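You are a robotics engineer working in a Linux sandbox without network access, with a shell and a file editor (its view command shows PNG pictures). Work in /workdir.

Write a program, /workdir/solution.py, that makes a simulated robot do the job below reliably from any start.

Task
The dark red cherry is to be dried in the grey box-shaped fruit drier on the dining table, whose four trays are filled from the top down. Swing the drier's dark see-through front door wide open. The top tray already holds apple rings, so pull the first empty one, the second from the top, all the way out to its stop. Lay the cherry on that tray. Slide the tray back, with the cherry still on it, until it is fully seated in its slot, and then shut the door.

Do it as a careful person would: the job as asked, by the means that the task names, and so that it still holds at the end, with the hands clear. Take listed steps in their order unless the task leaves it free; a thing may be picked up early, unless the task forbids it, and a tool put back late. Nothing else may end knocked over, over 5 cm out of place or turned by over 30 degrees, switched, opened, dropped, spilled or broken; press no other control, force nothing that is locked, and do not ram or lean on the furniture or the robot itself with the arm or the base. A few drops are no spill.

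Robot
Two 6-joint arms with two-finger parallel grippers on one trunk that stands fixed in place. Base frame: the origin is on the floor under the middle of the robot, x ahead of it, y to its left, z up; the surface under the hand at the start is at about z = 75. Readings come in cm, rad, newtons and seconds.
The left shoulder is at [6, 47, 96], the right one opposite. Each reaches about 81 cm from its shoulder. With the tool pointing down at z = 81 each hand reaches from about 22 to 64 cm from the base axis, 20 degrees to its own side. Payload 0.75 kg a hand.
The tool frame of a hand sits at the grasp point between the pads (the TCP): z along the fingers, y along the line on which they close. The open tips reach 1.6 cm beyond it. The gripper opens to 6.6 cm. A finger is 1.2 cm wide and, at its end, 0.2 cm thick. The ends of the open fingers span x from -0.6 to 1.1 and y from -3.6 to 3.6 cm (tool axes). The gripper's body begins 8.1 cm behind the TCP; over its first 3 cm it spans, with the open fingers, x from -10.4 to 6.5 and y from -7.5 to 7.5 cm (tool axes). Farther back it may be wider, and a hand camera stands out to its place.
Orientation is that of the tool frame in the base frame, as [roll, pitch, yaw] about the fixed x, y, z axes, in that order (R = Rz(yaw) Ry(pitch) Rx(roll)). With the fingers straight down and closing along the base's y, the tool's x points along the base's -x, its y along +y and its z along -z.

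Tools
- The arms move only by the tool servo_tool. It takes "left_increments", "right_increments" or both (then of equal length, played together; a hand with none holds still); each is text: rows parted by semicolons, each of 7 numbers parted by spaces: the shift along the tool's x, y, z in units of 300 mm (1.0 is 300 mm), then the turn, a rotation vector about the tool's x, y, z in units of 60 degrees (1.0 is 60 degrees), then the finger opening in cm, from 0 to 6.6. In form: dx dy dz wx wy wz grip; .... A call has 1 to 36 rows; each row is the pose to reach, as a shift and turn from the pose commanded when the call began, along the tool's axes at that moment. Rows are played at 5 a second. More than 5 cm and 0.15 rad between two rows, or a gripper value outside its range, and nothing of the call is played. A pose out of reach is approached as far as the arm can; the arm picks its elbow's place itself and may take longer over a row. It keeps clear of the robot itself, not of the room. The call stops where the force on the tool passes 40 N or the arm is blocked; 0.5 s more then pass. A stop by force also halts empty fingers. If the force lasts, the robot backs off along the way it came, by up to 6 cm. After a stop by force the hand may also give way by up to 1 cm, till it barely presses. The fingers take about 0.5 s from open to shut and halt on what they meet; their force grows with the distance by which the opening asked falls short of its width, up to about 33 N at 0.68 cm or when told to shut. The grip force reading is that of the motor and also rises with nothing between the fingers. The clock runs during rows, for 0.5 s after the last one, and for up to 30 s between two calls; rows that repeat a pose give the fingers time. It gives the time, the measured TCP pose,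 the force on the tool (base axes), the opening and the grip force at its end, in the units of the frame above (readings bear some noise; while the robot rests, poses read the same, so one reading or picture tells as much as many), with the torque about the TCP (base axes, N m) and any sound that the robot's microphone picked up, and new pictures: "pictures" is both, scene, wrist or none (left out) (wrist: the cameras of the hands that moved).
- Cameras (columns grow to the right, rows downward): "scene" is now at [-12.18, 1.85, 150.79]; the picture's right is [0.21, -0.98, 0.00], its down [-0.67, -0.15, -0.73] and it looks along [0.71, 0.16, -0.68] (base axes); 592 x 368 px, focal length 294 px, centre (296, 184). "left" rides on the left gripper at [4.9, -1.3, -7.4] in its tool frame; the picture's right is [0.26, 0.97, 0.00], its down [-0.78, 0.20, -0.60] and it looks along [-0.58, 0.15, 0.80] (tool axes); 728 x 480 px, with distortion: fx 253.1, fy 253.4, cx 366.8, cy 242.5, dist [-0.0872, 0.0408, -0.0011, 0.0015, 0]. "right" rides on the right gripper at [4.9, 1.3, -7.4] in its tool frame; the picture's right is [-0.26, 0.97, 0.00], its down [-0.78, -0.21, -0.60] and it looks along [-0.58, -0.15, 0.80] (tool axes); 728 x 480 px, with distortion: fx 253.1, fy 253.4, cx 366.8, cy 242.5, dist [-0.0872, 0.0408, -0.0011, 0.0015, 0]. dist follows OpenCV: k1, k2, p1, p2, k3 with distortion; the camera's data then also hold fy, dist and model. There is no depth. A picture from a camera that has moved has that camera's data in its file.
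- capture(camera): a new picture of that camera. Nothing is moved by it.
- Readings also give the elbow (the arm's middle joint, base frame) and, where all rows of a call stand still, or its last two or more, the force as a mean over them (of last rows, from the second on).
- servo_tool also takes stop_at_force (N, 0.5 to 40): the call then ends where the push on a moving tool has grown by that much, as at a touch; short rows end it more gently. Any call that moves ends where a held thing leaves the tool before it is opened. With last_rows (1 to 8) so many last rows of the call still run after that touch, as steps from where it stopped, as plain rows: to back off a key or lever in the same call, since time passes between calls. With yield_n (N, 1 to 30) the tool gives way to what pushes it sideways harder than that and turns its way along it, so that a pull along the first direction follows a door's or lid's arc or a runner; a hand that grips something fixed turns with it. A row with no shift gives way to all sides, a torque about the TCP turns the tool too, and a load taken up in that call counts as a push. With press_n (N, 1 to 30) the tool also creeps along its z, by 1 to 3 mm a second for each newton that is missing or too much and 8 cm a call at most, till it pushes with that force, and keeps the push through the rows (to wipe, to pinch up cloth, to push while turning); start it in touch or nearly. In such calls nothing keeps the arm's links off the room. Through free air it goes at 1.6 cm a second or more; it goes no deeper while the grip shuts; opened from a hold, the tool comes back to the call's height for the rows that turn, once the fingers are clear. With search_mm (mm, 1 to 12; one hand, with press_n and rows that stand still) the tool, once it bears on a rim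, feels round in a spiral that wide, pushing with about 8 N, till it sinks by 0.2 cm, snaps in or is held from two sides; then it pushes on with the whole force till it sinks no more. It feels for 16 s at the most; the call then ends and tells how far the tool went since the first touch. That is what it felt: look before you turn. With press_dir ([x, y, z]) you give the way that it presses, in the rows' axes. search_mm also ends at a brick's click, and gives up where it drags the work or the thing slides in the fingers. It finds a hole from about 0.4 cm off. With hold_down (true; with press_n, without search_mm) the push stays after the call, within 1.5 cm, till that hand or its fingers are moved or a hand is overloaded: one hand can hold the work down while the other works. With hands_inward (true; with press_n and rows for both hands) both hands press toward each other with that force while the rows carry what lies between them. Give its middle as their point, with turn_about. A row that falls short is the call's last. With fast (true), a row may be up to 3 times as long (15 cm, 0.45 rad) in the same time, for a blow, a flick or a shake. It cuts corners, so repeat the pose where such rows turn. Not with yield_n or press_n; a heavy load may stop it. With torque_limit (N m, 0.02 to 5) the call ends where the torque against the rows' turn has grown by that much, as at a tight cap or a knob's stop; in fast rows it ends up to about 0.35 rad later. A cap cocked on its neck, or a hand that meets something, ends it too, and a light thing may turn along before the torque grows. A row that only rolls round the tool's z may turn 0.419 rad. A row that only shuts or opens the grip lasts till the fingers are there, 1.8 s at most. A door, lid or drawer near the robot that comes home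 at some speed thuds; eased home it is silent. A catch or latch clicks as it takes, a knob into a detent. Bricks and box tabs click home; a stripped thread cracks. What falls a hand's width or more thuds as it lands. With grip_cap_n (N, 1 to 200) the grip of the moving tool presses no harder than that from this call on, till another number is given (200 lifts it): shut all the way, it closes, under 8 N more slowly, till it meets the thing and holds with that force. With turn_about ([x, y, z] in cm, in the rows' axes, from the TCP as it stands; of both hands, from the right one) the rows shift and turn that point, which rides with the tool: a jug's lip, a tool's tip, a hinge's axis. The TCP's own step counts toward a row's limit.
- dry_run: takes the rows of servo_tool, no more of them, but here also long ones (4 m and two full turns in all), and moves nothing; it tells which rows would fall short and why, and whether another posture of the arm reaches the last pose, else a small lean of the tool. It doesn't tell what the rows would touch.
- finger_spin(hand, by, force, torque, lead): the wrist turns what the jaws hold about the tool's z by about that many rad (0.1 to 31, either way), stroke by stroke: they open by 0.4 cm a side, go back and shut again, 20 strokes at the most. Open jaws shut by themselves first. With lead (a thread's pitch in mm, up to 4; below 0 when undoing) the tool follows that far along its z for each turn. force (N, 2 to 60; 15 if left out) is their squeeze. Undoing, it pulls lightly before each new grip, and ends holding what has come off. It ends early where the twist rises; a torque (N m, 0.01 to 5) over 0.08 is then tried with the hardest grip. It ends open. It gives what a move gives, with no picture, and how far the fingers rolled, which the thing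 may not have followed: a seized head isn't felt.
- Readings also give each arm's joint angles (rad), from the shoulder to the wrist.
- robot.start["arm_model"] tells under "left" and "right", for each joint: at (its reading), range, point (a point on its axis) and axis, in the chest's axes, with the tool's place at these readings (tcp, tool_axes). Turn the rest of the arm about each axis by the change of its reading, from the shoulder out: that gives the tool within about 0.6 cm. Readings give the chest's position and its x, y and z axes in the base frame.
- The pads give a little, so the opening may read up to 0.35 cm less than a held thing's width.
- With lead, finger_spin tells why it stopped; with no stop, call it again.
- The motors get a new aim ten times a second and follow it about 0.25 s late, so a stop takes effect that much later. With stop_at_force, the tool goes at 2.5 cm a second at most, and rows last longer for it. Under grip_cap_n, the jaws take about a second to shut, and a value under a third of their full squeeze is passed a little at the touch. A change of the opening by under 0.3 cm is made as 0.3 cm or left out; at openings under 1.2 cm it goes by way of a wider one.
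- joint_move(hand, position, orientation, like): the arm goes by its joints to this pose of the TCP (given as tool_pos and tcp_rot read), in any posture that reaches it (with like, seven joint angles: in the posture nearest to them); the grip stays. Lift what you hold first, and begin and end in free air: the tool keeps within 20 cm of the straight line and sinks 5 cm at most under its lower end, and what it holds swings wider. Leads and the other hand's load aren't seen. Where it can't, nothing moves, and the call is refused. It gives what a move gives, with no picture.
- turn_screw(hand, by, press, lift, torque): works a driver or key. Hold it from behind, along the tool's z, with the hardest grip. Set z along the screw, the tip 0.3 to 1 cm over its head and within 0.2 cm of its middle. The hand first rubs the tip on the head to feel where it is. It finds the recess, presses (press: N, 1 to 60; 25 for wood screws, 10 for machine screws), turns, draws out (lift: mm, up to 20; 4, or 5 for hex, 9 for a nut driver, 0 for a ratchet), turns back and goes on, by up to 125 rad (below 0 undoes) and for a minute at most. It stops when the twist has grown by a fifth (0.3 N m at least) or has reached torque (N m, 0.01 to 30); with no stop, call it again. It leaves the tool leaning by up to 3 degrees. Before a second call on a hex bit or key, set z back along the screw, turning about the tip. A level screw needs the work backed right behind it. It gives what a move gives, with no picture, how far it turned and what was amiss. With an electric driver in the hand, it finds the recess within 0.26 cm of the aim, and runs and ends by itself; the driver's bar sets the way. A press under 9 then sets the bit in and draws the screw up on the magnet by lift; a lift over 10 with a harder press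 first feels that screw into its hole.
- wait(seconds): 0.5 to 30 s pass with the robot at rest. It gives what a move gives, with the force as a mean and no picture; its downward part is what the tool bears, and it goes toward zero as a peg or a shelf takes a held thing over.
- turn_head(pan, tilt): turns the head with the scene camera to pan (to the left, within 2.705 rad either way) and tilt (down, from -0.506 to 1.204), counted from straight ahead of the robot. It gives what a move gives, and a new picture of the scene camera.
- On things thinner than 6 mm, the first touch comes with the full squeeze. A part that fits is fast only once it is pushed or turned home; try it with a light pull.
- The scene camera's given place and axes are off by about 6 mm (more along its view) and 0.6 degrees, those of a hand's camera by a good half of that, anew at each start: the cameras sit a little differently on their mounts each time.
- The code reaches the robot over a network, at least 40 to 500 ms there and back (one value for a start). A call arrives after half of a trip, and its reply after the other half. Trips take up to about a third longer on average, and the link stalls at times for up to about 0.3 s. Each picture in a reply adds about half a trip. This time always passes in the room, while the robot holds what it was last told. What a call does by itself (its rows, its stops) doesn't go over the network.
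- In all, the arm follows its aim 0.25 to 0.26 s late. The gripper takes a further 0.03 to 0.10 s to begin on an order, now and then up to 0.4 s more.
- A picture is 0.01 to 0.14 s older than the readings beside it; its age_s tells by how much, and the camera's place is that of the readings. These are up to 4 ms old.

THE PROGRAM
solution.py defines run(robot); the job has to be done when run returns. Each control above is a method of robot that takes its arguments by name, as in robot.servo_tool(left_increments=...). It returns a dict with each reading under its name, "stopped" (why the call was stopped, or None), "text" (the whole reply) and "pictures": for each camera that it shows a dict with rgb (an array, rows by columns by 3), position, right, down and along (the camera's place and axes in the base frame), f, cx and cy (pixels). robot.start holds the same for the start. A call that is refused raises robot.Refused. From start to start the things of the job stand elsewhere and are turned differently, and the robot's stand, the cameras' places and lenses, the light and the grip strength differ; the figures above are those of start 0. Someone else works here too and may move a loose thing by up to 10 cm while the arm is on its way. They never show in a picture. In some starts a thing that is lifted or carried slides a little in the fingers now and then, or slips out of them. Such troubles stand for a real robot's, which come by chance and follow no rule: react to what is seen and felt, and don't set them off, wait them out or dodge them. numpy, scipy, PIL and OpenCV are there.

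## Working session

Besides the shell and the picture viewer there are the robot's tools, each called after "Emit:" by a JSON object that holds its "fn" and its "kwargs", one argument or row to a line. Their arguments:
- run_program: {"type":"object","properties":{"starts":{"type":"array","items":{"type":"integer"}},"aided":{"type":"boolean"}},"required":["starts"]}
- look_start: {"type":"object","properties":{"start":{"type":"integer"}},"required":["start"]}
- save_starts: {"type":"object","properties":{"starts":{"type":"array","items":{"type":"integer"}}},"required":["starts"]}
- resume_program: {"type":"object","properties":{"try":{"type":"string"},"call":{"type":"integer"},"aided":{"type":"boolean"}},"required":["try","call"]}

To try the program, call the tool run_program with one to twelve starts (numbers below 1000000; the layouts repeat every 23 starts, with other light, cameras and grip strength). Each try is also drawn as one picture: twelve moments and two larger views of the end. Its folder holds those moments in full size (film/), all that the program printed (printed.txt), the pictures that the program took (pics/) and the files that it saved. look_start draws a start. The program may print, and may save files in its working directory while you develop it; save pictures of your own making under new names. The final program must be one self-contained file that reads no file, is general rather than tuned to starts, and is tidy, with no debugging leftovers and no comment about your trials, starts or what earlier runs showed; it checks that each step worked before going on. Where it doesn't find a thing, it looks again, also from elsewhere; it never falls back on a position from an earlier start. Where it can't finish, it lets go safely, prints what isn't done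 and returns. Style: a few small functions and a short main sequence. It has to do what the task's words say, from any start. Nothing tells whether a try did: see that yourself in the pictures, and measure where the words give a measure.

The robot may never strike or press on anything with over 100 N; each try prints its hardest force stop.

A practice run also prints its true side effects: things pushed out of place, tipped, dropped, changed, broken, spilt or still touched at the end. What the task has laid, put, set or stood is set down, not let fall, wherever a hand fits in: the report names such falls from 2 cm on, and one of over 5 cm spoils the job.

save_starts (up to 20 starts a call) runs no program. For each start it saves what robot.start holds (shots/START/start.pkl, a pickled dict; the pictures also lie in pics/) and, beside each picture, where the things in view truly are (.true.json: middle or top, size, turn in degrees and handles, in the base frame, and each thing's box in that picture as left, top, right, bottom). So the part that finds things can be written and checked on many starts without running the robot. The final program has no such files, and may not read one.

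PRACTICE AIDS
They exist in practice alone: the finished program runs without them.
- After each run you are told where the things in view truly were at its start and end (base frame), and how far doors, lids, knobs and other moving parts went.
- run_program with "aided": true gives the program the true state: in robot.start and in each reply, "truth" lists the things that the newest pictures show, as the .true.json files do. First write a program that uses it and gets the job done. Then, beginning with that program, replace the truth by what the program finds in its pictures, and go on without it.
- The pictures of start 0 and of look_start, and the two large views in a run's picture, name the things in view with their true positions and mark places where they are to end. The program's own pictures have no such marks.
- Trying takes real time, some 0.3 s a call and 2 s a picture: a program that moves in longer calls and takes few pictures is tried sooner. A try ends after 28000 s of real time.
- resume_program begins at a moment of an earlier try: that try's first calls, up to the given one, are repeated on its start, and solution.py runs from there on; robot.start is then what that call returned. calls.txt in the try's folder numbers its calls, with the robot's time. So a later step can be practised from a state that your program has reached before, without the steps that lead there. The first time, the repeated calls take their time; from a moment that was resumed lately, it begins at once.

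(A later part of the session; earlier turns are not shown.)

View /workdir/dev/a.png

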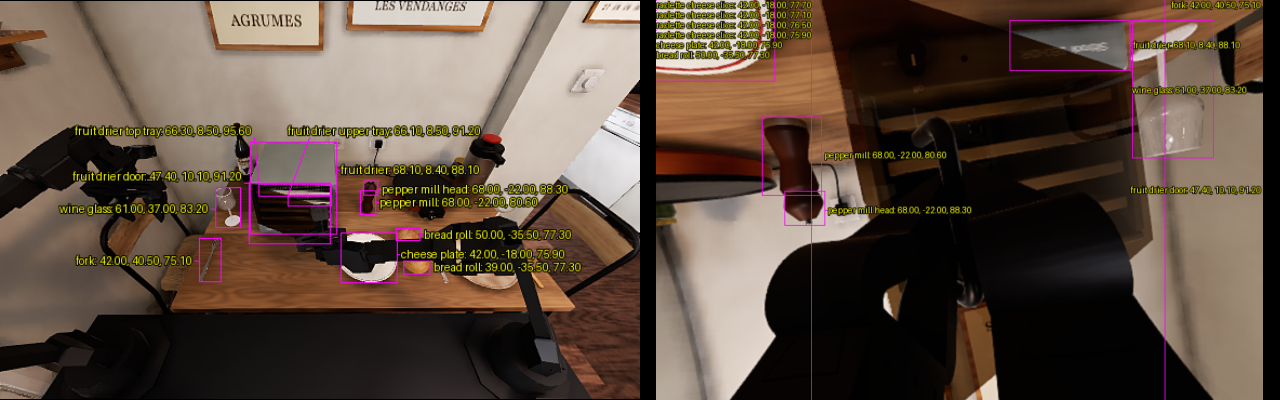

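```bash
cd /workdir; cat dev/main.py
```

```text
"""Put the cherry on the second tray of the fruit drier, then close tray and door.

The right hand works the door's handle and carries the cherry; the left hand swings the
door through its wide part and works the tray. Lengths are in cm, named angles in degrees.
"""
import cv2
import numpy as np
from scipy.ndimage import label, map_coordinates
from scipy.spatial.transform import Rotation

# The drier in its own frame: x into it from the middle of its front, y to the left, z up
# from the floor.
TABLE, SILL, TOP, HALF, DEPTH = 75.0, 81.3, 101.1, 14.9, 30.0
HANDLE = (26.9, 2.4, 91.5)          # along the door from its hinge, out from it, height
HALFWAY, WIDE = 52.0, 106.0
BAR_X, BAR_HALF, BAR_DEPTH, BAR_HEIGHT = 1.9, 13.5, 0.8, 1.36
BAR_Z = (96.4, 92.0, 87.6, 83.2)
TRAY_Z, MESH_Z, TRAVEL = BAR_Z[1], 91.3, 18.0
CHERRY_R = 1.05

# The gripper in its tool frame, and where its open fingers are in the right hand's picture.
OPEN = 6.6
NEST = np.array([0.4, 0.0, 0.85])
HULL = np.array([(x, side * y, z) for side in (-1, 1) for x, y, z in (
    (-2.5, 7.5, -8.1), (2.5, 7.5, -8.1), (6.5, 2.5, -7.4), (-10.4, 2.5, -10.5))])
FINGERS = ([(440, 155), (728, 145), (728, 480), (600, 480), (520, 365), (440, 195)],
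           [(290, 193), (303, 225), (280, 400), (262, 460), (235, 480), (0, 480), (0, 295),
            (120, 280)])
UP = np.array([0.0, 0.0, 1.0])


class Failed(Exception):
    """A step could not be done."""


# ---------------------------------------------------------------- geometry

def turn(vector):
    return Rotation.from_rotvec(vector).as_matrix()


def turn_of(matrix):
    return Rotation.from_matrix(matrix).as_rotvec()


def unit(v):
    return v / (np.linalg.norm(v, axis=-1, keepdims=True) + 1e-9)


def pointing(heading, dip, roll=0.0):
    """Tool axes for fingers that point so; without roll they close along a level line."""
    return Rotation.from_euler("ZYZ", [heading, 90 + dip, roll], degrees=True).as_matrix()


def on_door(angle, along, out, z):
    a = np.radians(angle)
    return np.stack([0.1 - along * np.sin(a) - out * np.cos(a),
                     HALF - along * np.cos(a) + out * np.sin(a), z + 0 * a], -1)


class Frame:
    """Where the drier stands in the base frame."""

    def __init__(self, origin, yaw):
        self.origin, self.yaw = np.array(origin, float), yaw
        self.axes = turn(UP * np.radians(yaw))

    def base(self, points):
        return np.asarray(points, float) @ self.axes.T + self.origin

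    def local(self, points):
        return (points - self.origin) @ self.axes

    def shifted(self, by):
        return Frame(self.origin + by, self.yaw)


# ---------------------------------------------------------------- arms

class Arm:
    """One arm. It allows for the lag by which friction keeps each joint behind its aim."""

    def __init__(self, robot, side):
        self.robot, self.side = robot, side
        model, chest = robot.start["arm_model"][side], np.array(robot.start["chest position"])
        self.zero, self.limits = np.array(model["at"]), np.array(model["range"])
        self.joints, self.axes = np.array(model["point"]) + chest, np.array(model["axis"])
        self.tool = np.array(model["tcp"]) + chest, turn(turn_of(np.array(model["tool_axes"]).T))
        self.read(robot.start)
        self.aim, self.grip, self.clicked = self.q, OPEN, False
        self.drier = None               # the drier's frame as this arm's readings have it

    def read(self, reply):
        self.pos = np.array(reply[self.side + "_tool_pos"])
        self.rot = Rotation.from_euler("xyz", reply[self.side + "_tcp_rot"]).as_matrix()
        self.gap = reply[self.side + "_finger_gap"]
        self.q = self.solve(self.pos, self.rot, reply[self.side + "_joint angles"])[0]

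    def chain(self, q):
        """Tool place and axes, and the joints' points and axes, at these joint angles."""
        rot, shift, points, axes = np.eye(3), np.zeros(3), [], []
        for point, axis, step in zip(self.joints, self.axes,
                                     turn(self.axes * (q - self.zero)[:, None])):
            points.append(rot @ point + shift)
            axes.append(rot @ axis)
            rot = rot @ step
            shift = points[-1] - rot @ point
        return rot @ self.tool[0] + shift, rot @ self.tool[1], np.array(points), np.array(axes)

    def solve(self, pos, rot, q):
        """Joint angles near q for a pose, and by how much they miss it."""
        q = np.array(q, float)
        for _ in range(40):
            at, facing, points, axes = self.chain(q)
            miss = np.r_[pos - at, 20 * turn_of(rot @ facing.T)]
            if np.linalg.norm(miss) < 0.005:
                break
            jac = np.r_[np.cross(axes, at - points).T, 20 * axes.T]
            step = jac.T @ np.linalg.solve(jac @ jac.T + np.eye(6), miss)
            q = np.clip(q + step * min(1, 0.3 / np.abs(step).max()), *self.limits.T)
        return q, np.linalg.norm(miss)

    def reaches(self, pos, rot):
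        return np.linalg.norm(pos - 20 * rot[:, 2] - self.joints[1]) < 55.5

    def heading(self, pos):
        return np.degrees(np.arctan2(*(pos - self.joints[1])[1::-1]))

    def lags(self, q):
        """Each joint's lag after turning down and up; lifting lags by the weight's lever."""
        at, _, points, axes = self.chain(q)
        upper, fore = (0.5 * (at + points[5]) - points[[1, 3]]) @ np.cross(axes[1], UP)
        return (np.array([-0.003, -0.0009 * upper, 0, -0.00057 * fore, -0.007, -0.004, -0.004]),
                np.array([0.0034, -0.0014, 0, 0.0016, 0.003, 0.0066, 0.0047]))

    def plan(self, poses, step):
        """Joint aims and lags, one pair a row, that take the tool straight from pose to pose.

        Where a joint turns back, the tool waits while the aim crosses over to the other lag.
        """
        q, turned_at, rows = self.q, self.q, []
        lag = np.clip(self.aim - q, *self.lags(q))
        for (p0, r0), (p1, r1) in zip([(self.pos, self.rot)] + poses, poses):
            swing = turn_of(r0.T @ r1)
            count = int(max(np.linalg.norm(p1 - p0) / step, np.linalg.norm(swing) / 0.07)) + 1
            for part in np.arange(1, count + 1) / count:
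                last, q = q, self.solve(p0 + (p1 - p0) * part, r0 @ turn(swing * part), q)[0]
                low, high = self.lags(q)
                moved = np.abs(q - turned_at) > 0.002
                wanted = np.where(moved, np.where(q > turned_at, high, low), lag)
                turned_at = np.where(moved, q, turned_at)
                while np.abs(wanted - lag).max() > 0.006:
                    lag = lag + np.clip(wanted - lag, -0.021, 0.021)
                    rows.append((last + lag, lag))
                lag = wanted
                rows.append((q + lag, lag))
        return np.array(rows + rows[-1:])

    def play(self, aims, **options):
        """Send joint aims as rows; false if the robot stopped on the way."""
        p0, r0 = self.chain(self.aim)[:2]
        rows = [np.r_[(p - p0) @ r0 / 30, turn_of(r0.T @ r) / np.radians(60), self.grip]
                for p, r, _, _ in map(self.chain, aims)]
        text = "; ".join(" ".join(f"{v:.5f}" for v in row) for row in rows)
        reply = self.robot.servo_tool(**{self.side + "_increments": text}, **options)
        self.read(reply)
        self.clicked |= "click" in reply["text"]
        self.aim = self.q if reply["stopped"] else aims[-1]
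        return not reply["stopped"]

    def follow(self, poses, step=2.0, free=False):
        """Go through the poses at step cm a row. In free air the lags tell the true aim."""
        rows = self.plan(poses, step)
        for part in np.array_split(rows, (len(rows) + 35) // 36):
            if not self.play(part[:, 0]):
                return False
            if free:
                self.aim = self.q + part[-1, 1]
        note("err", self.pos - poses[-1][0])
        return True

    def go(self, pos, rot=None, step=2.0, grip=None):
        """Go straight to a pose through free air; friction alone may stop the arm, so try twice."""
        self.grip = self.grip if grip is None else grip
        goal = [(pos, self.rot if rot is None else rot)]
        if not (self.follow(goal, step, True) or self.follow(goal, step / 2, True)):
            raise Failed(f"the {self.side} arm was blocked")

    def approach(self, pos, rot, grip):
        """Move in along the fingers by stages, each making up for the error of the last."""
        for back, step in ((8, 2), (4.5, 1), (2, 1), (0, 0.7)):
            self.go(pos - back * rot[:, 2], rot, step, grip)

    def withdraw(self, grip):
        """Stop pressing, let go and move out along the fingers, slowly at first."""
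        self.follow([(self.pos, self.rot)])
        self.fingers(grip)
        start, rot = self.pos, self.rot
        for back, step in ((2.5, 0.5), (8, 2)):
            self.go(start - back * rot[:, 2], rot, step)

    def fingers(self, grip, cap=200):
        """Open or shut the fingers and wait until they are at rest."""
        self.grip = grip
        for _ in range(5):
            before = self.gap
            self.play([self.aim] * 2, grip_cap_n=cap)
            if abs(self.gap - grip) < 0.2 or abs(self.gap - before) < 0.08:
                break

    def look(self):
        return View(self.robot.capture(camera=self.side)["pictures"][self.side], self.side)

    def park(self):
        side = 1 if self.side == "left" else -1
        self.go(np.array([29, 40 * side, 111.0]), pointing(0, 85), grip=OPEN)


# ---------------------------------------------------------------- pictures

class View:
    """A picture with its camera."""

    def __init__(self, picture, hand=None):
        self.pos = np.array(picture["position"], float)
        self.axes = turn(turn_of([picture[k] for k in ("right", "down", "along")]))
        self.focal = np.array([picture["f"], picture.get("fy", picture["f"])])
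        self.centre = np.array([picture["cx"], picture["cy"]]) - 0.5
        self.dist = picture.get("dist", np.zeros(5))
        self.rgb = picture["rgb"].astype(np.float32)
        self.grey = self.rgb.mean(2)
        self.free = np.pad(np.ones(np.array(self.grey.shape) - 6, np.uint8), 3)
        if hand:
            cv2.fillPoly(self.free, [np.array(outline) for outline in FINGERS], 0)
            self.free = self.free[:, ::-1] if hand == "left" else self.free

    def pixels(self, points):
        seen = (points - self.pos) @ self.axes.T
        x, y = (np.clip(seen[..., k] / np.maximum(seen[..., 2], 1e-3), -3, 3) for k in (0, 1))
        k1, k2, p1, p2, k3 = self.dist
        r = x * x + y * y
        gain = 1 + r * (k1 + r * (k2 + r * k3))
        bent = [x * gain + 2 * p1 * x * y + p2 * (r + 2 * x * x),
                y * gain + 2 * p2 * x * y + p1 * (r + 2 * y * y)]
        return np.stack(bent, -1) * self.focal + self.centre

    def across(self, points, tangents):
        """Pixels of edge points, and the way across each edge toward its brighter side."""
        uv = self.pixels(points)
        along = unit(self.pixels(points + 0.2 * tangents) - uv)
        return uv, along[..., ::-1] * (-1, 1)

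    def slopes(self, blur):
        smooth = cv2.GaussianBlur(np.log(self.grey + 20), (0, 0), blur)
        return np.dstack([cv2.Sobel(smooth, -1, 1, 0), cv2.Sobel(smooth, -1, 0, 1)]) * blur / 3.2

    def match(self, points, tangents, slopes):
        """How well the picture's edges agree with these."""
        uv, normal = self.across(points, tangents)
        steep = np.clip((lookup(slopes, uv) * normal).sum(-1), -0.3, 0.6)
        return (steep * lookup(self.free, uv)).mean(-1)

    def snap(self, points, tangents, reach):
        """The picture's edge within reach pixels of each edge point, and whether there is one."""
        uv, normal = self.across(points, tangents)
        steps = np.arange(-reach - 1, reach + 1.01, 0.5)
        line = smooth_lookup(cv2.GaussianBlur(self.grey, (0, 0), 1.0),
                             uv[:, None] + normal[:, None] * steps[:, None])
        rise, steps = line[:, 4:] - line[:, :-4], steps[2:-2]
        best = (rise * np.exp(-0.5 * (steps / reach) ** 2)).argmax(1)
        edge, each = uv + normal * steps[best, None], np.arange(len(uv))
        clear = rise[each, best] > 3 + 0.06 * line[each, best + 2]
        return edge, normal, clear & (lookup(self.free, edge) > 0) & (abs(steps[best]) < reach)


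def lookup(image, uv):
    column, row = np.moveaxis(np.rint(uv).astype(int), -1, 0)
    return image[np.clip(row, 0, image.shape[0] - 1), np.clip(column, 0, image.shape[1] - 1)]


def smooth_lookup(image, uv):
    return map_coordinates(image, [uv[..., 1], uv[..., 0]], order=1, mode="nearest")


def scenes(robot):
    """Pictures of the head camera, each from another pose of the head."""
    for pan, tilt in ((0.0, 0.72), (0.3, 0.65), (-0.3, 0.8)):
        yield View(robot.turn_head(pan=pan, tilt=tilt)["pictures"]["scene"])


def outline(*chains):
    """Points and tangents along chains of corners, each walked with the brighter side on the right."""
    points, tangents = [], []
    for corners in map(np.array, chains):
        for a, b in zip(corners, corners[1:]):
            count = max(2, int(np.linalg.norm(b - a)))
            points += [a + (b - a) * part for part in np.linspace(0.07, 0.93, count)]
            tangents += [unit(b - a)] * count
    return np.array(points), np.array(tangents)


def door_outline(angle):
    return outline([on_door(angle, along, 0, z) for along, z in
                    ((0, SILL), (2 * HALF, SILL), (2 * HALF, TOP), (0, TOP), (0, SILL))])


def drier_outline():
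    lid = outline([(0, HALF, TOP), (DEPTH, HALF, TOP)], [(DEPTH, -HALF, TOP), (0, -HALF, TOP)])
    return tuple(np.r_[a, b] for a, b in zip(door_outline(0), lid))


def bars_outline(eye_z, heights=BAR_Z):
    chains = []
    for z in heights:
        top, bottom = z + BAR_HEIGHT / 2, z - BAR_HEIGHT / 2
        back = BAR_X + BAR_DEPTH * (eye_z > top)
        chains += [[(back, BAR_HALF, top), (back, -BAR_HALF, top)],
                   [(BAR_X, -BAR_HALF, top), (BAR_X, -BAR_HALF, bottom),
                    (BAR_X, BAR_HALF, bottom), (BAR_X, BAR_HALF, top)]]
    return outline(*chains)


def displaced(edges, change, about):
    """Edges turned about a point by change[:3] and shifted by change[3:]; changes may be many."""
    rot = turn(change[..., :3]).swapaxes(-1, -2)
    return (edges[0] - about) @ rot + about + change[..., None, 3:], edges[1] @ rot


def refine(view, edges, change, about, spread):
    """Fit a displacement to the picture's edges; also gives the share of points that agree."""
    for reach in (8, 6, 4, 3, 3):
        edge, normal, found = view.snap(*displaced(edges, change, about), reach)
        for _ in range(3):
            trials = change + 1e-4 * np.eye(7, 6, -1)
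            misses = ((view.pixels(displaced(edges, trials, about)[0]) - edge) * normal).sum(-1)
            miss, jac = misses[0], (misses[1:] - misses[0]) / 1e-4
            weighed = jac * found / (4 + (6 * miss / reach) ** 2)
            change = change - np.linalg.solve(weighed @ jac.T + np.diag(spread ** -2.0),
                                              weighed @ miss + change / spread ** 2)
    return change, np.mean(found & (np.abs(miss) < 1.5))


def fit(view, edges, guesses, about, spread, blur):
    """The best fit that starts from one of the most promising guesses."""
    slopes, sparse = view.slopes(blur), (edges[0][::2], edges[1][::2])
    scores = np.concatenate([view.match(*displaced(sparse, part, about), slopes)
                             for part in np.array_split(guesses, len(guesses) // 1000 + 1)])
    fits = []
    for _ in range(4):
        guess = guesses[scores.argmax()]
        fits.append(refine(view, edges, guess, about, np.array(spread, float)))
        scores[np.linalg.norm((guesses - guess) * [40, 40, 40, 1, 1, 1], axis=1) < 2.5] = -1
    return max(fits, key=lambda result: result[1])


def grid(*ranges):
    return np.stack(np.meshgrid(*ranges), -1).reshape(-1, len(ranges)).astype(float)


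def find_drier(robot):
    """The drier's frame, from the head camera."""
    guesses = grid([0], [0], np.radians(np.arange(-30, 31, 5)),
                   np.arange(40, 76, 1.0), np.arange(-25, 31, 1.0), [0])
    for view in scenes(robot):
        change, share = fit(view, drier_outline(), guesses, np.zeros(3),
                            [1e-4, 1e-4, 0.5, 100, 100, 1e-2], blur=2)
        note("drier", change, share)
        if share > 0.55:
            return Frame(change[3:], np.degrees(change[2]))
    raise Failed("the drier was not found")


def sight(arm, drier, edges):
    """The drier's frame in this arm's own readings, from its camera; None if it isn't seen."""
    view = arm.look()
    edges = drier.base(edges[0]), edges[1] @ drier.axes.T
    sweep = np.radians(np.arange(-10, 10.1, 1.25))
    guesses = grid(sweep, sweep, np.radians(np.arange(-8, 8.1, 2)), [0], [0], [-1.5, 0, 1.5])
    guesses = (guesses.reshape(-1, 3) @ view.axes).reshape(-1, 6)
    change, share = fit(view, edges, guesses, view.pos, [0.08] * 3 + [1.5] * 3, blur=4)
    in_view = lookup(view.free, view.pixels(displaced(edges, change, view.pos)[0])).mean()
    truly = view.pos + (arm.pos - view.pos - change[3:]) @ turn(change[:3])
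    note("sight", arm.side, np.degrees(change[:3]), arm.pos - truly, share, in_view)
    if share < max(0.25, 0.7 * in_view) or np.linalg.norm(arm.pos - truly) > 3.5:
        return None
    return drier.shifted(arm.pos - truly)


def door_angle(robot, drier):
    """How far the door stands open."""
    angles = np.arange(-2, 114, 0.5)
    points, tangents = map(np.array, zip(*map(door_outline, angles)))
    normals = on_door(angles, 0, 1, 0) - on_door(angles, 0, 0, 0)
    for view in scenes(robot):
        facing = np.sign(normals @ (drier.local(view.pos) - on_door(0, 0, 0, 0)))
        scores = view.match(drier.base(points), tangents @ drier.axes.T * facing[:, None, None],
                            view.slopes(1.2))
        note("door", angles[scores.argmax()], scores.max())
        if scores.max() > 0.2:
            return angles[scores.argmax()]
    raise Failed("the door was not found")


def tray_out(robot, drier):
    """How far the second tray stands out, measured from the top tray's white front bar."""
    outs = np.arange(-3, TRAVEL + 4, 0.1)
    for view in scenes(robot):
        top, second = (np.percentile(smooth_lookup(view.grey, view.pixels(drier.base(
            grid(np.arange(-11, 11.1, 0.5), BAR_X - outs, [z + 0.4])[:, [1, 0, 2]])))
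            .reshape(len(outs), -1), 35, axis=1) for z in BAR_Z[:2])
        white = 0.8 * top[outs < 3].max()
        found = [first_run(outs, line > white) for line in (top, second)]
        note("tray_out", found, white, second.max())
        if None not in found and abs(found[0]) < 2.5:
            return found[1] - found[0]
    raise Failed("the tray was not found")


def first_run(values, flags):
    """The middle of the first run of flagged values, or None."""
    runs, count = label(flags)
    return values[runs == 1].mean() if count else None


def crimson(view):
    red, green, blue = np.moveaxis(cv2.GaussianBlur(view.rgb, (0, 0), 0.7), -1, 0)
    return (red - 2 * green + blue) / (red + 25)


def rings(view, centres, radius, count):
    """Pixels on a circle round each centre, square to the line of sight."""
    ray = unit(centres - view.pos)
    side = unit(np.cross(ray, UP))
    a = np.linspace(0, 2 * np.pi, count, endpoint=False)[:, None]
    return view.pixels(centres[..., None, :] + radius * (
        side[..., None, :] * np.cos(a) + np.cross(ray, side)[..., None, :] * np.sin(a)))


def spot_cherry(view, places):
    """That one of the places where the picture shows a crimson ball of the cherry's size, or None."""
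    tint = np.pad(crimson(view)[1:-1, 1:-1], 1)
    inside = np.sort(smooth_lookup(tint, rings(view, places, 0.65, 10)))
    around = np.sort(smooth_lookup(tint, rings(view, places, 1.75, 16)))
    scores = inside[:, :7].mean(1) - np.maximum(around[:, -5:].mean(1), 0)
    note("spot", places[scores.argmax()], scores.max())
    if scores.max() < 0.15:
        return None
    near = np.linalg.norm(places - places[scores.argmax()], axis=1) < 1.5
    return places[near & (scores > 0.8 * scores.max())].mean(0)


def measure_cherry(view, centre):
    """The cherry's centre from its outline in a close picture, or None if that isn't round."""
    tint, radii = crimson(view), np.arange(0.4, 1.8, 0.02)
    for _ in range(3):
        spokes = np.stack([rings(view, centre, r, 36) for r in radii], 1)
        lines = smooth_lookup(tint, spokes)
        ground, skin = np.median(lines[:, -10:]), np.percentile(lines[:, :15], 70)
        red = lines > ground + 0.35 * (skin - ground)
        rim = spokes[np.arange(36), len(radii) - 1 - red[:, ::-1].argmax(1)]
        for _ in range(4):
            misses = (rings(view, centre + 1e-3 * np.eye(4, 3, -1), CHERRY_R, 36) - rim)
            misses = (misses * unit(spokes[:, -1] - spokes[:, 0])).sum(-1)
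            miss, jac = misses[0], (misses[1:] - misses[0]) / 1e-3
            weighed = jac / (1 + (miss / max(1.0, 1.5 * np.median(abs(miss)))) ** 2) ** 2
            centre = centre - np.clip(np.linalg.solve(weighed @ jac.T + np.eye(3), weighed @ miss), -1, 1)
    note("measure", centre, np.sort(abs(miss))[[18, 24, 32]])
    return centre if np.mean(abs(miss) < 2.5) > 0.6 else None


# ---------------------------------------------------------------- door

def arc(start, end):
    return np.linspace(start, end, int(abs(end - start) / 4) + 2)[1:]


def locate(arm, drier, edges, target, rot):
    """Bring the hand before a part of the drier and learn there how it stands to the drier."""
    for back, aside in ((10, 0), (14, 0), (12, 3), (12, -3)):
        arm.go(drier.base(target + (0, aside, 0)) - back * rot[:, 2], rot, grip=OPEN)
        arm.drier = sight(arm, drier, edges)
        if arm.drier:
            return
    raise Failed(f"the {arm.side} hand's camera did not find the drier")


def swing_by_handle(arm, drier, start, end):
    rot, handle = drier.axes @ pointing(10, 30), on_door(start, *HANDLE)
    arm.go(drier.base(handle + (-10, -12, 12)), rot)
    if not arm.drier:
        locate(arm, drier, door_outline(start), handle, rot)
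    arm.approach(arm.drier.base(handle), rot, 3.4)
    arm.fingers(0)
    if 0.3 < arm.gap < 1.1:
        arm.follow([(arm.drier.base(on_door(a, *HANDLE)), rot) for a in arc(start, end)], step=1)
    note("handle", arm.drier.local(arm.pos) - on_door(end, *HANDLE))
    arm.withdraw(2.5)
    arm.go(arm.pos + (0, -12, 8), rot)
    arm.park()


def straddling(arm, drier, angle):
    """The pose with one finger on each side of the door's top edge, as upright as the arm can."""
    pos = drier.base(on_door(angle, 23, 0, TOP - 2.2))
    lean = turn(UP * np.radians(arm.heading(pos))) @ (0, -1, 0)
    for tilt in np.radians(np.arange(0, 40, 1.0)):
        rot = turn(lean * tilt) @ drier.axes @ pointing(90 - angle, 90)
        if arm.reaches(pos + 4 * UP, rot):
            break
    return pos, rot


def swing_by_edge(arm, drier, start, end):
    pos, rot = straddling(arm, drier, start)
    arm.go(pos + 8 * UP, rot, grip=OPEN)
    if arm.follow([(pos, rot)], step=1):
        arm.fingers(2.0)
        arm.follow([straddling(arm, drier, a) for a in arc(start, end)], step=1)
        arm.fingers(5.0)
    arm.go(arm.pos + 8 * UP)
    arm.park()


def open_door(left, right, drier):
    for _ in range(6):
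        angle = door_angle(left.robot, drier)
        if angle > WIDE - 6:
            return
        if angle < HALFWAY - 8:
            swing_by_handle(right, drier, angle if angle > 4 else 0, HALFWAY + 3)
        else:
            swing_by_edge(left, drier, angle, WIDE)
    raise Failed("the door did not open")


def shut_door(left, right, drier):
    right.clicked, beyond = False, 0
    for _ in range(7):
        angle = door_angle(left.robot, drier)
        if angle < 3 and (right.clicked or beyond > 2):
            return
        if angle > HALFWAY + 5:
            swing_by_edge(left, drier, angle, HALFWAY - 4)
        else:
            beyond = min(beyond + 1, 3)
            swing_by_handle(right, drier, max(angle, 0), -beyond)
    raise Failed("the door did not shut")


# ---------------------------------------------------------------- tray

def slide_tray(arm, drier, start, end):
    """Pinch the tray's front bar and slide it; true if it was felt to meet its stop."""
    rot, bar = drier.axes @ pointing(-15, 20, 90), np.array([BAR_X, 3, TRAY_Z])
    above = drier.base((-24, 3, 109))
    arm.go(above, rot)
    if not arm.drier:
        locate(arm, drier, bars_outline(96), bar, rot)
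    first, last = (arm.drier.base(bar - (out, 0, 0)) for out in (start, end))
    arm.approach(first, rot, 3.0)
    arm.fingers(0)
    way, stop = drier.axes[:, 0] * (-1 if end else 1), arm.pos + last - first
    if 1.0 < arm.gap < 2.0:
        if abs(end - start) > 2:
            arm.follow([(stop - 1.5 * way, rot)], step=0.7)
        arm.follow([(stop + 0.6 * way, rot)], step=0.3)
    done = 1.0 < arm.gap < 2.0 and (stop - arm.pos) @ way < 0.4
    note("tray", (arm.pos - stop) @ way, arm.gap)
    arm.withdraw(3.2)
    arm.go(above, rot)
    arm.park()
    return done


def move_tray(arm, drier, goal):
    felt = False
    for _ in range(5):
        out = tray_out(arm.robot, drier)
        if felt and (out > TRAVEL - 1.5 if goal else out < 0.4):
            return
        out = TRAVEL if out > TRAVEL - 1.5 else out if out > 0.4 else 0
        felt = slide_tray(arm, drier, out, goal)
    raise Failed("the tray did not slide to its stop")


# ---------------------------------------------------------------- cherry

def reaching(arm, drier, cherry):
    """The steepest tool axes for the cherry's place that keep the gripper off drier and door."""
    for dip in range(78, 37, -2):
        rot = pointing(arm.heading(cherry) - 20, dip)
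        pos = cherry - rot @ NEST
        x, y, z = drier.local(pos + HULL @ rot.T).T
        if arm.reaches(pos, rot) and all((x < -2) & (y < HALF - 1) | (z > TOP + 3)):
            break
    return rot


def find_cherry(arm, drier):
    places = drier.base(grid(np.arange(-33, -1, 0.25), np.arange(-40, 25, 0.25), [TABLE + 1]))
    for view in scenes(arm.robot):
        cherry = spot_cherry(view, places)
        if cherry is not None:
            return cherry
    raise Failed("the cherry was not found")


def watch_cherry(arm, cherry):
    """The cherry's place in the arm's readings, from its camera; None if it isn't seen."""
    view = arm.look()
    sweep = np.arange(-13, 13, 0.3)
    spot = spot_cherry(view, cherry + grid(sweep, sweep, [0]))
    return None if spot is None else measure_cherry(view, spot)


def close_in(arm, drier, cherry):
    """Bring the fingers round the cherry, looking at each stage; true once it lies between them."""
    stages, stage = (9, 3, 0), 0
    for _ in range(15):
        if stage == 0:
            rot = reaching(arm, drier, cherry)
        arm.go(cherry - rot @ (NEST + (0, 0, stages[stage])), rot, 1.0, 5.6 if stage else OPEN)
        seen = watch_cherry(arm, cherry)
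        if seen is None:
            return stage == 2
        moved, cherry = np.linalg.norm(seen - cherry), seen
        off = (cherry - arm.pos) @ arm.rot - NEST
        note("cherry", stage, moved, off)
        if moved > 2:
            arm.go(arm.pos - (9 - stages[stage]) * rot[:, 2], rot)
            stage = 0
        elif stage < 2:
            stage += 1
        elif all(abs(off) < (0.4, 0.8, 0.5)):
            return True
    return False


def holding(arm):
    return 1.5 < arm.gap < 2.6


def pick_cherry(arm, drier):
    for _ in range(5):
        cherry = find_cherry(arm, drier)
        rot = reaching(arm, drier, cherry)
        arm.go(cherry - 22 * rot[:, 2], rot, grip=OPEN)
        if close_in(arm, drier, cherry):
            arm.fingers(3.0)
            arm.fingers(0, cap=4)
            arm.go(arm.pos + 3 * UP, step=1)
            waiting = drier.base((-23, -18, TABLE + 5))
            arm.go(waiting, pointing(arm.heading(waiting) - 20, 62), step=1)
            if holding(arm):
                return
        arm.go(arm.pos - 15 * arm.rot[:, 2], grip=OPEN)
        arm.park()
    raise Failed("the cherry could not be picked up")


def lay_cherry(arm, drier):
    place = arm.drier.base((-9, -4, MESH_Z + 1))
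    rot = reaching(arm, drier, place)
    over = place - rot @ NEST + 3 * UP
    arm.go(np.r_[arm.pos[:2], over[2]], rot, step=1.5)
    arm.go(over, rot, step=1.5)
    if holding(arm):
        for rise in (1.2, -0.1):
            arm.go(over + (rise - 3) * UP, rot, step=0.5)
    arm.fingers(3.5, cap=4)
    arm.withdraw(4.5)
    arm.park()
    places = drier.base(grid(np.arange(-16, -1, 0.25), np.arange(-12, 12, 0.25), [MESH_Z + 1]))
    return any(spot_cherry(view, places) is not None for view in scenes(arm.robot))


def run(robot):
    left, right = Arm(robot, "left"), Arm(robot, "right")
    left.park()
    right.park()
    drier = find_drier(robot)
    open_door(left, right, drier)
    for _ in range(4):
        pick_cherry(right, drier)
        move_tray(left, drier, TRAVEL)
        laid = lay_cherry(right, drier)
        move_tray(left, drier, 0)
        if laid:
            break
    shut_door(left, right, drier)
```

```bash
cd /workdir; cat dev/spy.py; cat dev/build.sh; cat dev/lg.sh; ls; ls dev; cat dev/t5.py; cat dev/t3.py
```

```text
# ================================================================ development only
import sys as _sys, pickle as _pickle, time as _time
np.set_printoptions(precision=2, suppress=True, linewidth=200)
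_LOG, _TXT = open("log.txt", "w"), open("text.txt", "w")


def note(*a):
    print("    #", *[round(float(v), 2) if isinstance(v, (float, np.floating)) else v for v in a], file=_LOG, flush=True)


class Spy:
    def __init__(s, robot):
        s.r, s.start, s.Refused, s.n, s.old = robot, robot.start, robot.Refused, 0, {}

    def __getattr__(s, name):
        def call(**kw):
            f, names = _sys._getframe(1), []
            while f and f.f_code.co_name != "run":
                if f.f_code.co_name[0] != "<":
                    names.append(f.f_code.co_name)
                f = f.f_back
            r = getattr(s.r, name)(**kw)
            s.n += 1
            line = f"[{s.n}] {'<'.join(n for n in names if n not in ('play','follow','go','scenes'))} t={r.get('time')}"
            for side in ("left", "right"):
                if side + "_increments" in kw:
                    line += (f" {side[0].upper()} n={kw[side + '_increments'].count(';') + 1} p={np.array(r[side + '_tool_pos'])} F={np.array(r[side + '_ft_force'])}"
                             f" gap={r[side + '_finger_gap']} gf={r[side + '_grasp_force']} q={np.array(r[side + '_joint angles'])[[0,1,3,4,5,6]]}")
            if r.get("stopped"):
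                line += f" STOP {r['stopped']}"
            extra = [l for l in r.get("text", "").split("\n") if any(w in l.lower() for w in ("sound", "hear", "click", "thud", "short", "slid", "slip"))]
            print(s.n, r.get("text"), file=_TXT, flush=True)
            print(line, *extra, file=_LOG, flush=True)
            for t in r.get("truth") or []:
                if t["name"] == "cherry" or "moves" in t and ("door" in t["name"] or "upper" in t["name"]):
                    v = (t["now"], t.get("pivot", t.get("handles"))) if "now" in t else t["centre"]
                    if s.old.get(t["name"]) != v:
                        print("        T", t["name"], v, file=_LOG, flush=True)
                    s.old[t["name"]] = v
            return r
        return call


_run = run


def run(robot):
    t = _time.process_time()
    _run(Spy(robot))
    note("cpu", _time.process_time() - t)
cd /workdir; cat dev/main.py dev/spy.py $1 > solution.py; python3 -m py_compile solution.py
# lg.sh run from to
sed -e 's/ q=\[.*\]//' -e 's/fruit drier //' -e 's/np.float64//g' -e 's/  */ /g' -e 's/<open_door//;s/<shut_door//;s/<move_tray//;s/<pick_cherry//;s/swing_by_//' /workdir/runs/$1/log.txt | awk -v a=${2:-0} -v b=${3:-999} '/^\[/{n=substr($1,2)+0; on=(n>=a&&n<=b); if(on) printf "\n%s",substr($0,1,230); next} on{printf " |%s",substr($0,1,110)}'; echo
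__pycache__
dev
pics
runs
shots
solution.py
start0
a.png
b.png
base0.py
build.sh
e1.py
fing.py
id.py
id2.py
k1.py
k2.py
k3.py
lg.sh
m0.png
m1.png
m2.png
m3.png
main.py
main_v0.py
mont.py
ov.py
sim.py
spy.py
summ.py
t1.py
t2.py
t3.py
t4.py
t5.py
vis0.py
x1.py
x2.py
from t3 import *
import re,glob
def parse(run):
    log=open(f'runs/{run}/log.txt').read()
    v=[float(x) for x in re.search(r'# drier \[(.*?)\]',log).group(1).split()]
    return Frame(v[3:],np.degrees(v[2]))
class FA:
    def __init__(s,f,side):
        s.p=load(f); s.side=side; v=View(s.p)
        sg=1 if side=='right' else -1
        C=turn(turn_of([(-.26*sg,.97,0),(-.78,-.21*sg,-.6),(-.58,-.15*sg,.8)]))
        s.rot=v.axes.T@C; s.pos=v.pos-s.rot@np.array([4.9,1.3*sg,-7.4])
    def look(s): return View(s.p,s.side)
_fit=M.fit; LAST={}
def fit2(view,edges,g,about,*a,**k):
    r=_fit(view,edges,g,about,*a,**k); LAST['pts']=displaced(edges,r[0],about)[0]; LAST['view']=view; LAST['nom']=edges[0]; return r
M.fit=fit2
def draw(extra=None):
    v=LAST['view']; im=((v.rgb/255.)**.6*255).astype('uint8')[:,:,::-1].copy()
    for P,c in((LAST['nom'],(255,128,0)),(LAST['pts'],(0,255,0)))+(((extra,(0,0,255)),) if extra is not None else ()):
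        for u in v.pixels(P): cv2.circle(im,tuple(int(x) for x in np.rint(u)),1,c,-1)
    return im[::-1,::-1]
if __name__=='__main__':
    ims=[]
    for run in sys.argv[1:]:
        d=parse(run); f=sorted(glob.glob(f'runs/{run}/pics/*_right.png'))[1]
        s=sight(FA(f,'right'),d,door_outline(0)); ims.append(draw())
    if len(ims)%2: ims.append(ims[0]*0)
    cv2.imwrite('dev/a.png',np.vstack([np.hstack(ims[k:k+2]) for k in range(0,len(ims),2)]))
import sys,time,pickle,json; sys.path.insert(0,'dev')
import main as M, numpy as np, cv2
from main import *
np.set_printoptions(precision=2,suppress=True,linewidth=170)
M.note=lambda *a: print('   ',*a)
def load(f):
    c=json.load(open(f.replace('.png','.json'))); c['rgb']=cv2.imread(f)[:,:,::-1].copy(); return c
class Fake:
    def __init__(s,p): s.p=p
    def turn_head(s,**k): return {'pictures':{'scene':s.p}}
    capture=turn_head
if __name__=='__main__':
  print(pointing(10,35,90))
  for i in range(23):
    s=pickle.load(open(f'shots/{i}/start.pkl','rb'))
    th={t['name']:t for c in('scene','left','right') for t in json.load(open(f'shots/{i}/pics/000_{c}.true.json'))['things']}
    pv=np.array(th['fruit drier door']['pivot'])-[.1,14.9,85]; print(i,pv,th.get('cherry',{}).get('centre'))
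    M.note=lambda *a: None
    try: d=find_drier(Fake(s['pictures']['scene'])); print('    err',d.origin-pv,'%.1f'%d.yaw,end='')
    except Failed: d=Frame(pv,0); print('    none',end='')
    M.note=lambda *a: print('   ',*a)
    spot_cherry(View(s['pictures']['scene']),d.base(grid(np.arange(-33,-2,.25),np.arange(-40,25,.25),[76])))
  d=Frame([58.3,3,0],0)
  for f in['004_start0/pics/001','004_start0/pics/016','005_start0/pics/025','006_start0/pics/033']:
    p=load(f'runs/{f}_scene.png')
    if '001' in f: d=find_drier(Fake(p))
    door_angle(Fake(p),d)
  for k in(34,35,36,37,39,40,41,42):
    v=View(load(f'runs/006_start0/pics/0{k}_right.png'),'right')
    c=spot_cherry(v,grid(np.arange(35,55,.25),np.arange(-12,8,.25),[76])); measure_cherry(v,c)
```

```bash
cd /workdir; ls runs; cat dev/x2.py; ls runs/012*/ runs/012*/pics; sh dev/lg.sh 012_start20 | cut -c1-260 | head -60; cat dev/mont.py
```

```text
003_start0
004_start0
005_start0
006_start0
007_start2
007_start3
007_start7
008_start0
009_start0
010_start0
011_start20
011_start3
011_start4
012_start20


MODEL={'left': {'at': [0.69394, 0.0754, 0.0, 1.4097, -0.0007, 1.66801, 0.69255], 'range': [[-3.05433, 3.05433], [-1.81514, 1.22173], [0.0, 0.0], [0.03491, 3.10669], [-3.05433, 3.05433], [-1.8326, 2.19911], [-3.05433, 3.05433]], 'point': [[6.0, 47.0, -4.8], [6.0, 47.0, 0.0], [6.0, 47.0, 0.0], [12.3, 41.76, 29.47], [27.62, 29.01, 31.18], [35.28, 22.64, 32.03], [35.19, 22.72, 21.56]], 'axis': [[0.0, 0.0, -1.0], [0.6396, 0.7687, 0.0], [0.0, 0.0, 0.0], [0.6396, 0.7687, 0.0], [-0.7659, 0.6372, -0.0856], [0.6395, 0.7688, 0.0008], [0.0084, -0.008, 0.9999]], 'slides': [False, False, False, False, False, False, False], 'tcp': [35.12, 22.8, 12.06], 'tool_axes': [[-1.0, 0.0005, 0.0076], [0.0005, 1.0, 0.008], [-0.0076, 0.008, -0.9999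]]}, 'right': {'at': [1.05959, 0.33406, 0.0, 1.04929, 0.00052, 1.77116, 1.05924], 'range': [[-3.05433, 3.05433], [-1.81514, 1.22173], [0.0, 0.0], [0.03491, 3.10669], [-3.05433, 3.05433], [-1.8326, 2.19911], [-3.05433, 3.05433]], 'point': [[6.0, -47.0, -4.81], [6.0, -47.0, 0.0], [6.0, -47.0, 0.0], [13.57, -33.51, 26.39], [23.18, -16.37, 30.11], [27.99, -7.81, 31.98], [27.91, -7.92, 21.5]], 'axis': [[0.0, 0.0, 1.0], [-0.8722, 0.4892, 0.0], [0.0, 0.0, 0.0], [-0.8722, 0.4892, 0.0], [0.4807, 0.8569, 0.1863], [-0.8722, 0.4891, 0.0006], [-0.0068, -0.011, -0.9999]], 'slides': [False, False, False, False, False, False, False], 'tcp': [27.86, -8.03, 12.0], 'tool_axes': [[-1.0, 0.0003, 0.006], [0.0002, 0.9999, -0.011], [-0.0061, -0.011, -0.9999]]}}
def run(robot):
    note(list(robot.start))
    robot.start.setdefault("arm_model",MODEL)
    robot = Spy(robot)
    arm = Arm(robot, "right"); arm.grip=0
    lo,hi=arm.lags(arm.q); arm.aim=arm.q+np.array([lo[0],hi[1],0,lo[3],hi[4],0,0])
    d=Frame([53.44,9.42,0.01],-0.2); rot=d.axes@pointing(10,30)
    rows=arm.plan([(d.base(on_door(a,*HANDLE)),rot) for a in arc(49.5,-2)],1)
    for part in np.array_split(rows,len(rows)//2):
        arm.play(part[:,0]); note(arm.pos-arm.chain(part[-1,0]-part[-1,1])[0], part[-1,1]*100, (arm.aim-arm.q)*100)
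runs/012_start20/:
calls.txt
film
film.png
log.txt
printed.txt
solution.py
text.txt

[1] t=321.6 R n=3 p=[31.49 8.65 91.47] F=[ 2.6 8.8 -7.6] gap=0.34 gf=33.2 | T door (50.1, [53.1, 23.0, 85.0]) | T cherry [62.9, 4.8, 92.3] | # [-0.02 -0.01 -0. ] [-0.3 -5.02 0. 0.16 -0.7 -0.4 0.47] [-0.33 -4.97 0. 0.07 -0.69 -0.41 0.41]
[2] t=322.8 R n=2 p=[32.51 7.35 91.46] F=[ 3.2 25.5 -6.6] gap=0.34 gf=33.0 | T door (46.6, [53.1, 23.0, 85.0]) | # [-0.14 0.09 -0.05] [-0.3 -4.97 0. 0.16 -0.7 -0.4 0.47] [-0.66 -5.27 0. 0.3 -0.26 -0.67 0.82]
[3] t=324.0 R n=2 p=[33.8 5.88 91.45] F=[ 4. 23.5 -8.4] gap=0.32 gf=32.5 | T door (42.4, [53.1, 23.0, 85.0]) | # [-0.08 0.02 -0.06] [-0.3 -4.89 0. 0.16 -0.7 -0.4 0.47] [-0.56 -4.99 0. -0.32 0.39 -0.4 0.43]
[4] t=325.2 R n=2 p=[35.14 4.61 91.43] F=[ 5.3 23.5 -7.2] gap=0.32 gf=32.3 | T door (38.5, [53.1, 23.0, 85.0]) | # [-0.06 0.07 -0.08] [-0.3 -4.83 0. 0.16 -0.7 -0.4 0.47] [-0.59 -5.17 0. -0.07 0.64 -0.54 0.4 ]
[5] t=326.4 R n=2 p=[36.52 3.43 91.42] F=[ 5.7 23.2 -7.6] gap=0.3 gf=33.1 | T door (34.6, [53.1, 23.0, 85.0]) | # [-0.09 0.11 -0.09] [-0.3 -4.78 0. 0.16 -0.7 -0.4 0.47] [-0.6 -5.07 0. -0.09 0.53 -0.29 0.65]
[6] t=327.6 R n=2 p=[37.34 2.83 91.4 ] F=[ 4.1 24.1 -7.7] gap=0.3 gf=33.0 | T door (32.4, [53.1, 23.0, 85.0]) | # [-0.77 0.64 -0.11] [-0.3 -4.74 0. 0.16 -0.7 -0.4 0.47] [-1.91 -5.1 0. 0.05 0.46 0.13 1.72]
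[7] t=328.8 R n=2 p=[38.19 2.26 91.36] F=[-3. 18.9 -8.3] gap=0.29 gf=32.8 | T door (30.2, [53.1, 23.0, 85.0]) | # [-1.48 1.08 -0.15] [-0.3 -4.73 0. 0.16 -0.7 -0.4 0.47] [-3.33 -4.97 0. -0.17 0.34 0.23 3.43]
[8] t=330.1 R n=2 p=[38.59 2.01 91.36] F=[-7.6 13.1 -7.9] gap=0.29 gf=33.0 | T door (29.1, [53.1, 23.0, 85.0]) | # [-1.9 1.29 -0.15] [-0.3 -4.73 0. 0.16 -0.7 -0.4 -0.4 ] [-4.19 -4.85 0. -0.34 0.14 -0.09 3.78]
[9] t=331.3 R n=2 p=[39.53 1.83 91.34] F=[-10.6 12.9 -9. ] gap=0.29 gf=33.1 | T door (26.6, [53.3, 23.3, 85.0]) | T cherry [62.8, 5.0, 92.3] | # [-2.62 1.96 -0.17] [-0.3 -4.73 0. 0.16 -0.7 -0.4 -0.4 ] [-5.66 -4.85 0. -0.32 0.18 0.45 5.6 ]
[10] t=332.5 R n=2 p=[40.15 1.79 91.35] F=[-17.7 -6.3 -11.3] gap=0.29 gf=33.0 | T door (24.9, [53.5, 23.5, 85.0]) | T cherry [62.8, 5.2, 92.3] | # [-2.84 2.31 -0.16] [-0.3 -4.73 0. -1.75 -0.7 -0.4 -0.4 ] [-6.05 -4.8 0. -2.19 0.3 1.34 6.66]
[11] t=333.7 R n=2 p=[40.57 1.83 91.4 ] F=[-23. -15.6 -5.4] gap=0.29 gf=32.5 | T door (23.9, [53.6, 23.7, 85.1]) | T cherry [62.9, 5.3, 92.3] | # [-3.29 2.69 -0.11] [-0.3 -2.63 0. -1.76 -0.7 -0.4 -0.4 ] [-6.87 -2.39 0. -2.43 0.07 1.85 6.83]
[12] t=335.4 R n=2 p=[40.63 1.97 91.33] F=[-2. 1.7 2.1] gap=0.3 gf=33.0 STOP stopped in row 2 (right hand): the force on the tool passed its limit at 40 N (the readings are from after the stop); the commanded pose is now the measu | T door (23.6, [53.7, 23.8, 
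import sys,numpy as np
from PIL import Image, ImageDraw
# usage: mont.py out gamma cols files...
out,g,cols=sys.argv[1],float(sys.argv[2]),int(sys.argv[3]); fs=sys.argv[4:]
W,H=728,480
M=Image.new('RGB',(W*cols,H*((len(fs)+cols-1)//cols)))
for j,f in enumerate(fs):
    a=np.array(Image.open(f).convert('RGB'))/255.
    if 'scene' not in f and 'film' not in f: a=a[::-1,::-1]
    im=Image.fromarray((a**g*255).astype('uint8'))
    if im.width!=W: im=im.resize((W,int(im.height*W/im.width)),Image.LANCZOS)
    ImageDraw.Draw(im).text((4,4),f.split('/')[1]+' '+f.split('/')[-1],fill='cyan')
    M.paste(im,(W*(j%cols),H*(j//cols)))
if cols>2: M=M.resize((1600,int(M.height*1600/M.width)),Image.LANCZOS)
M.save(out)ls: cannot access 'runs/012*/pics': No such file or directory
```

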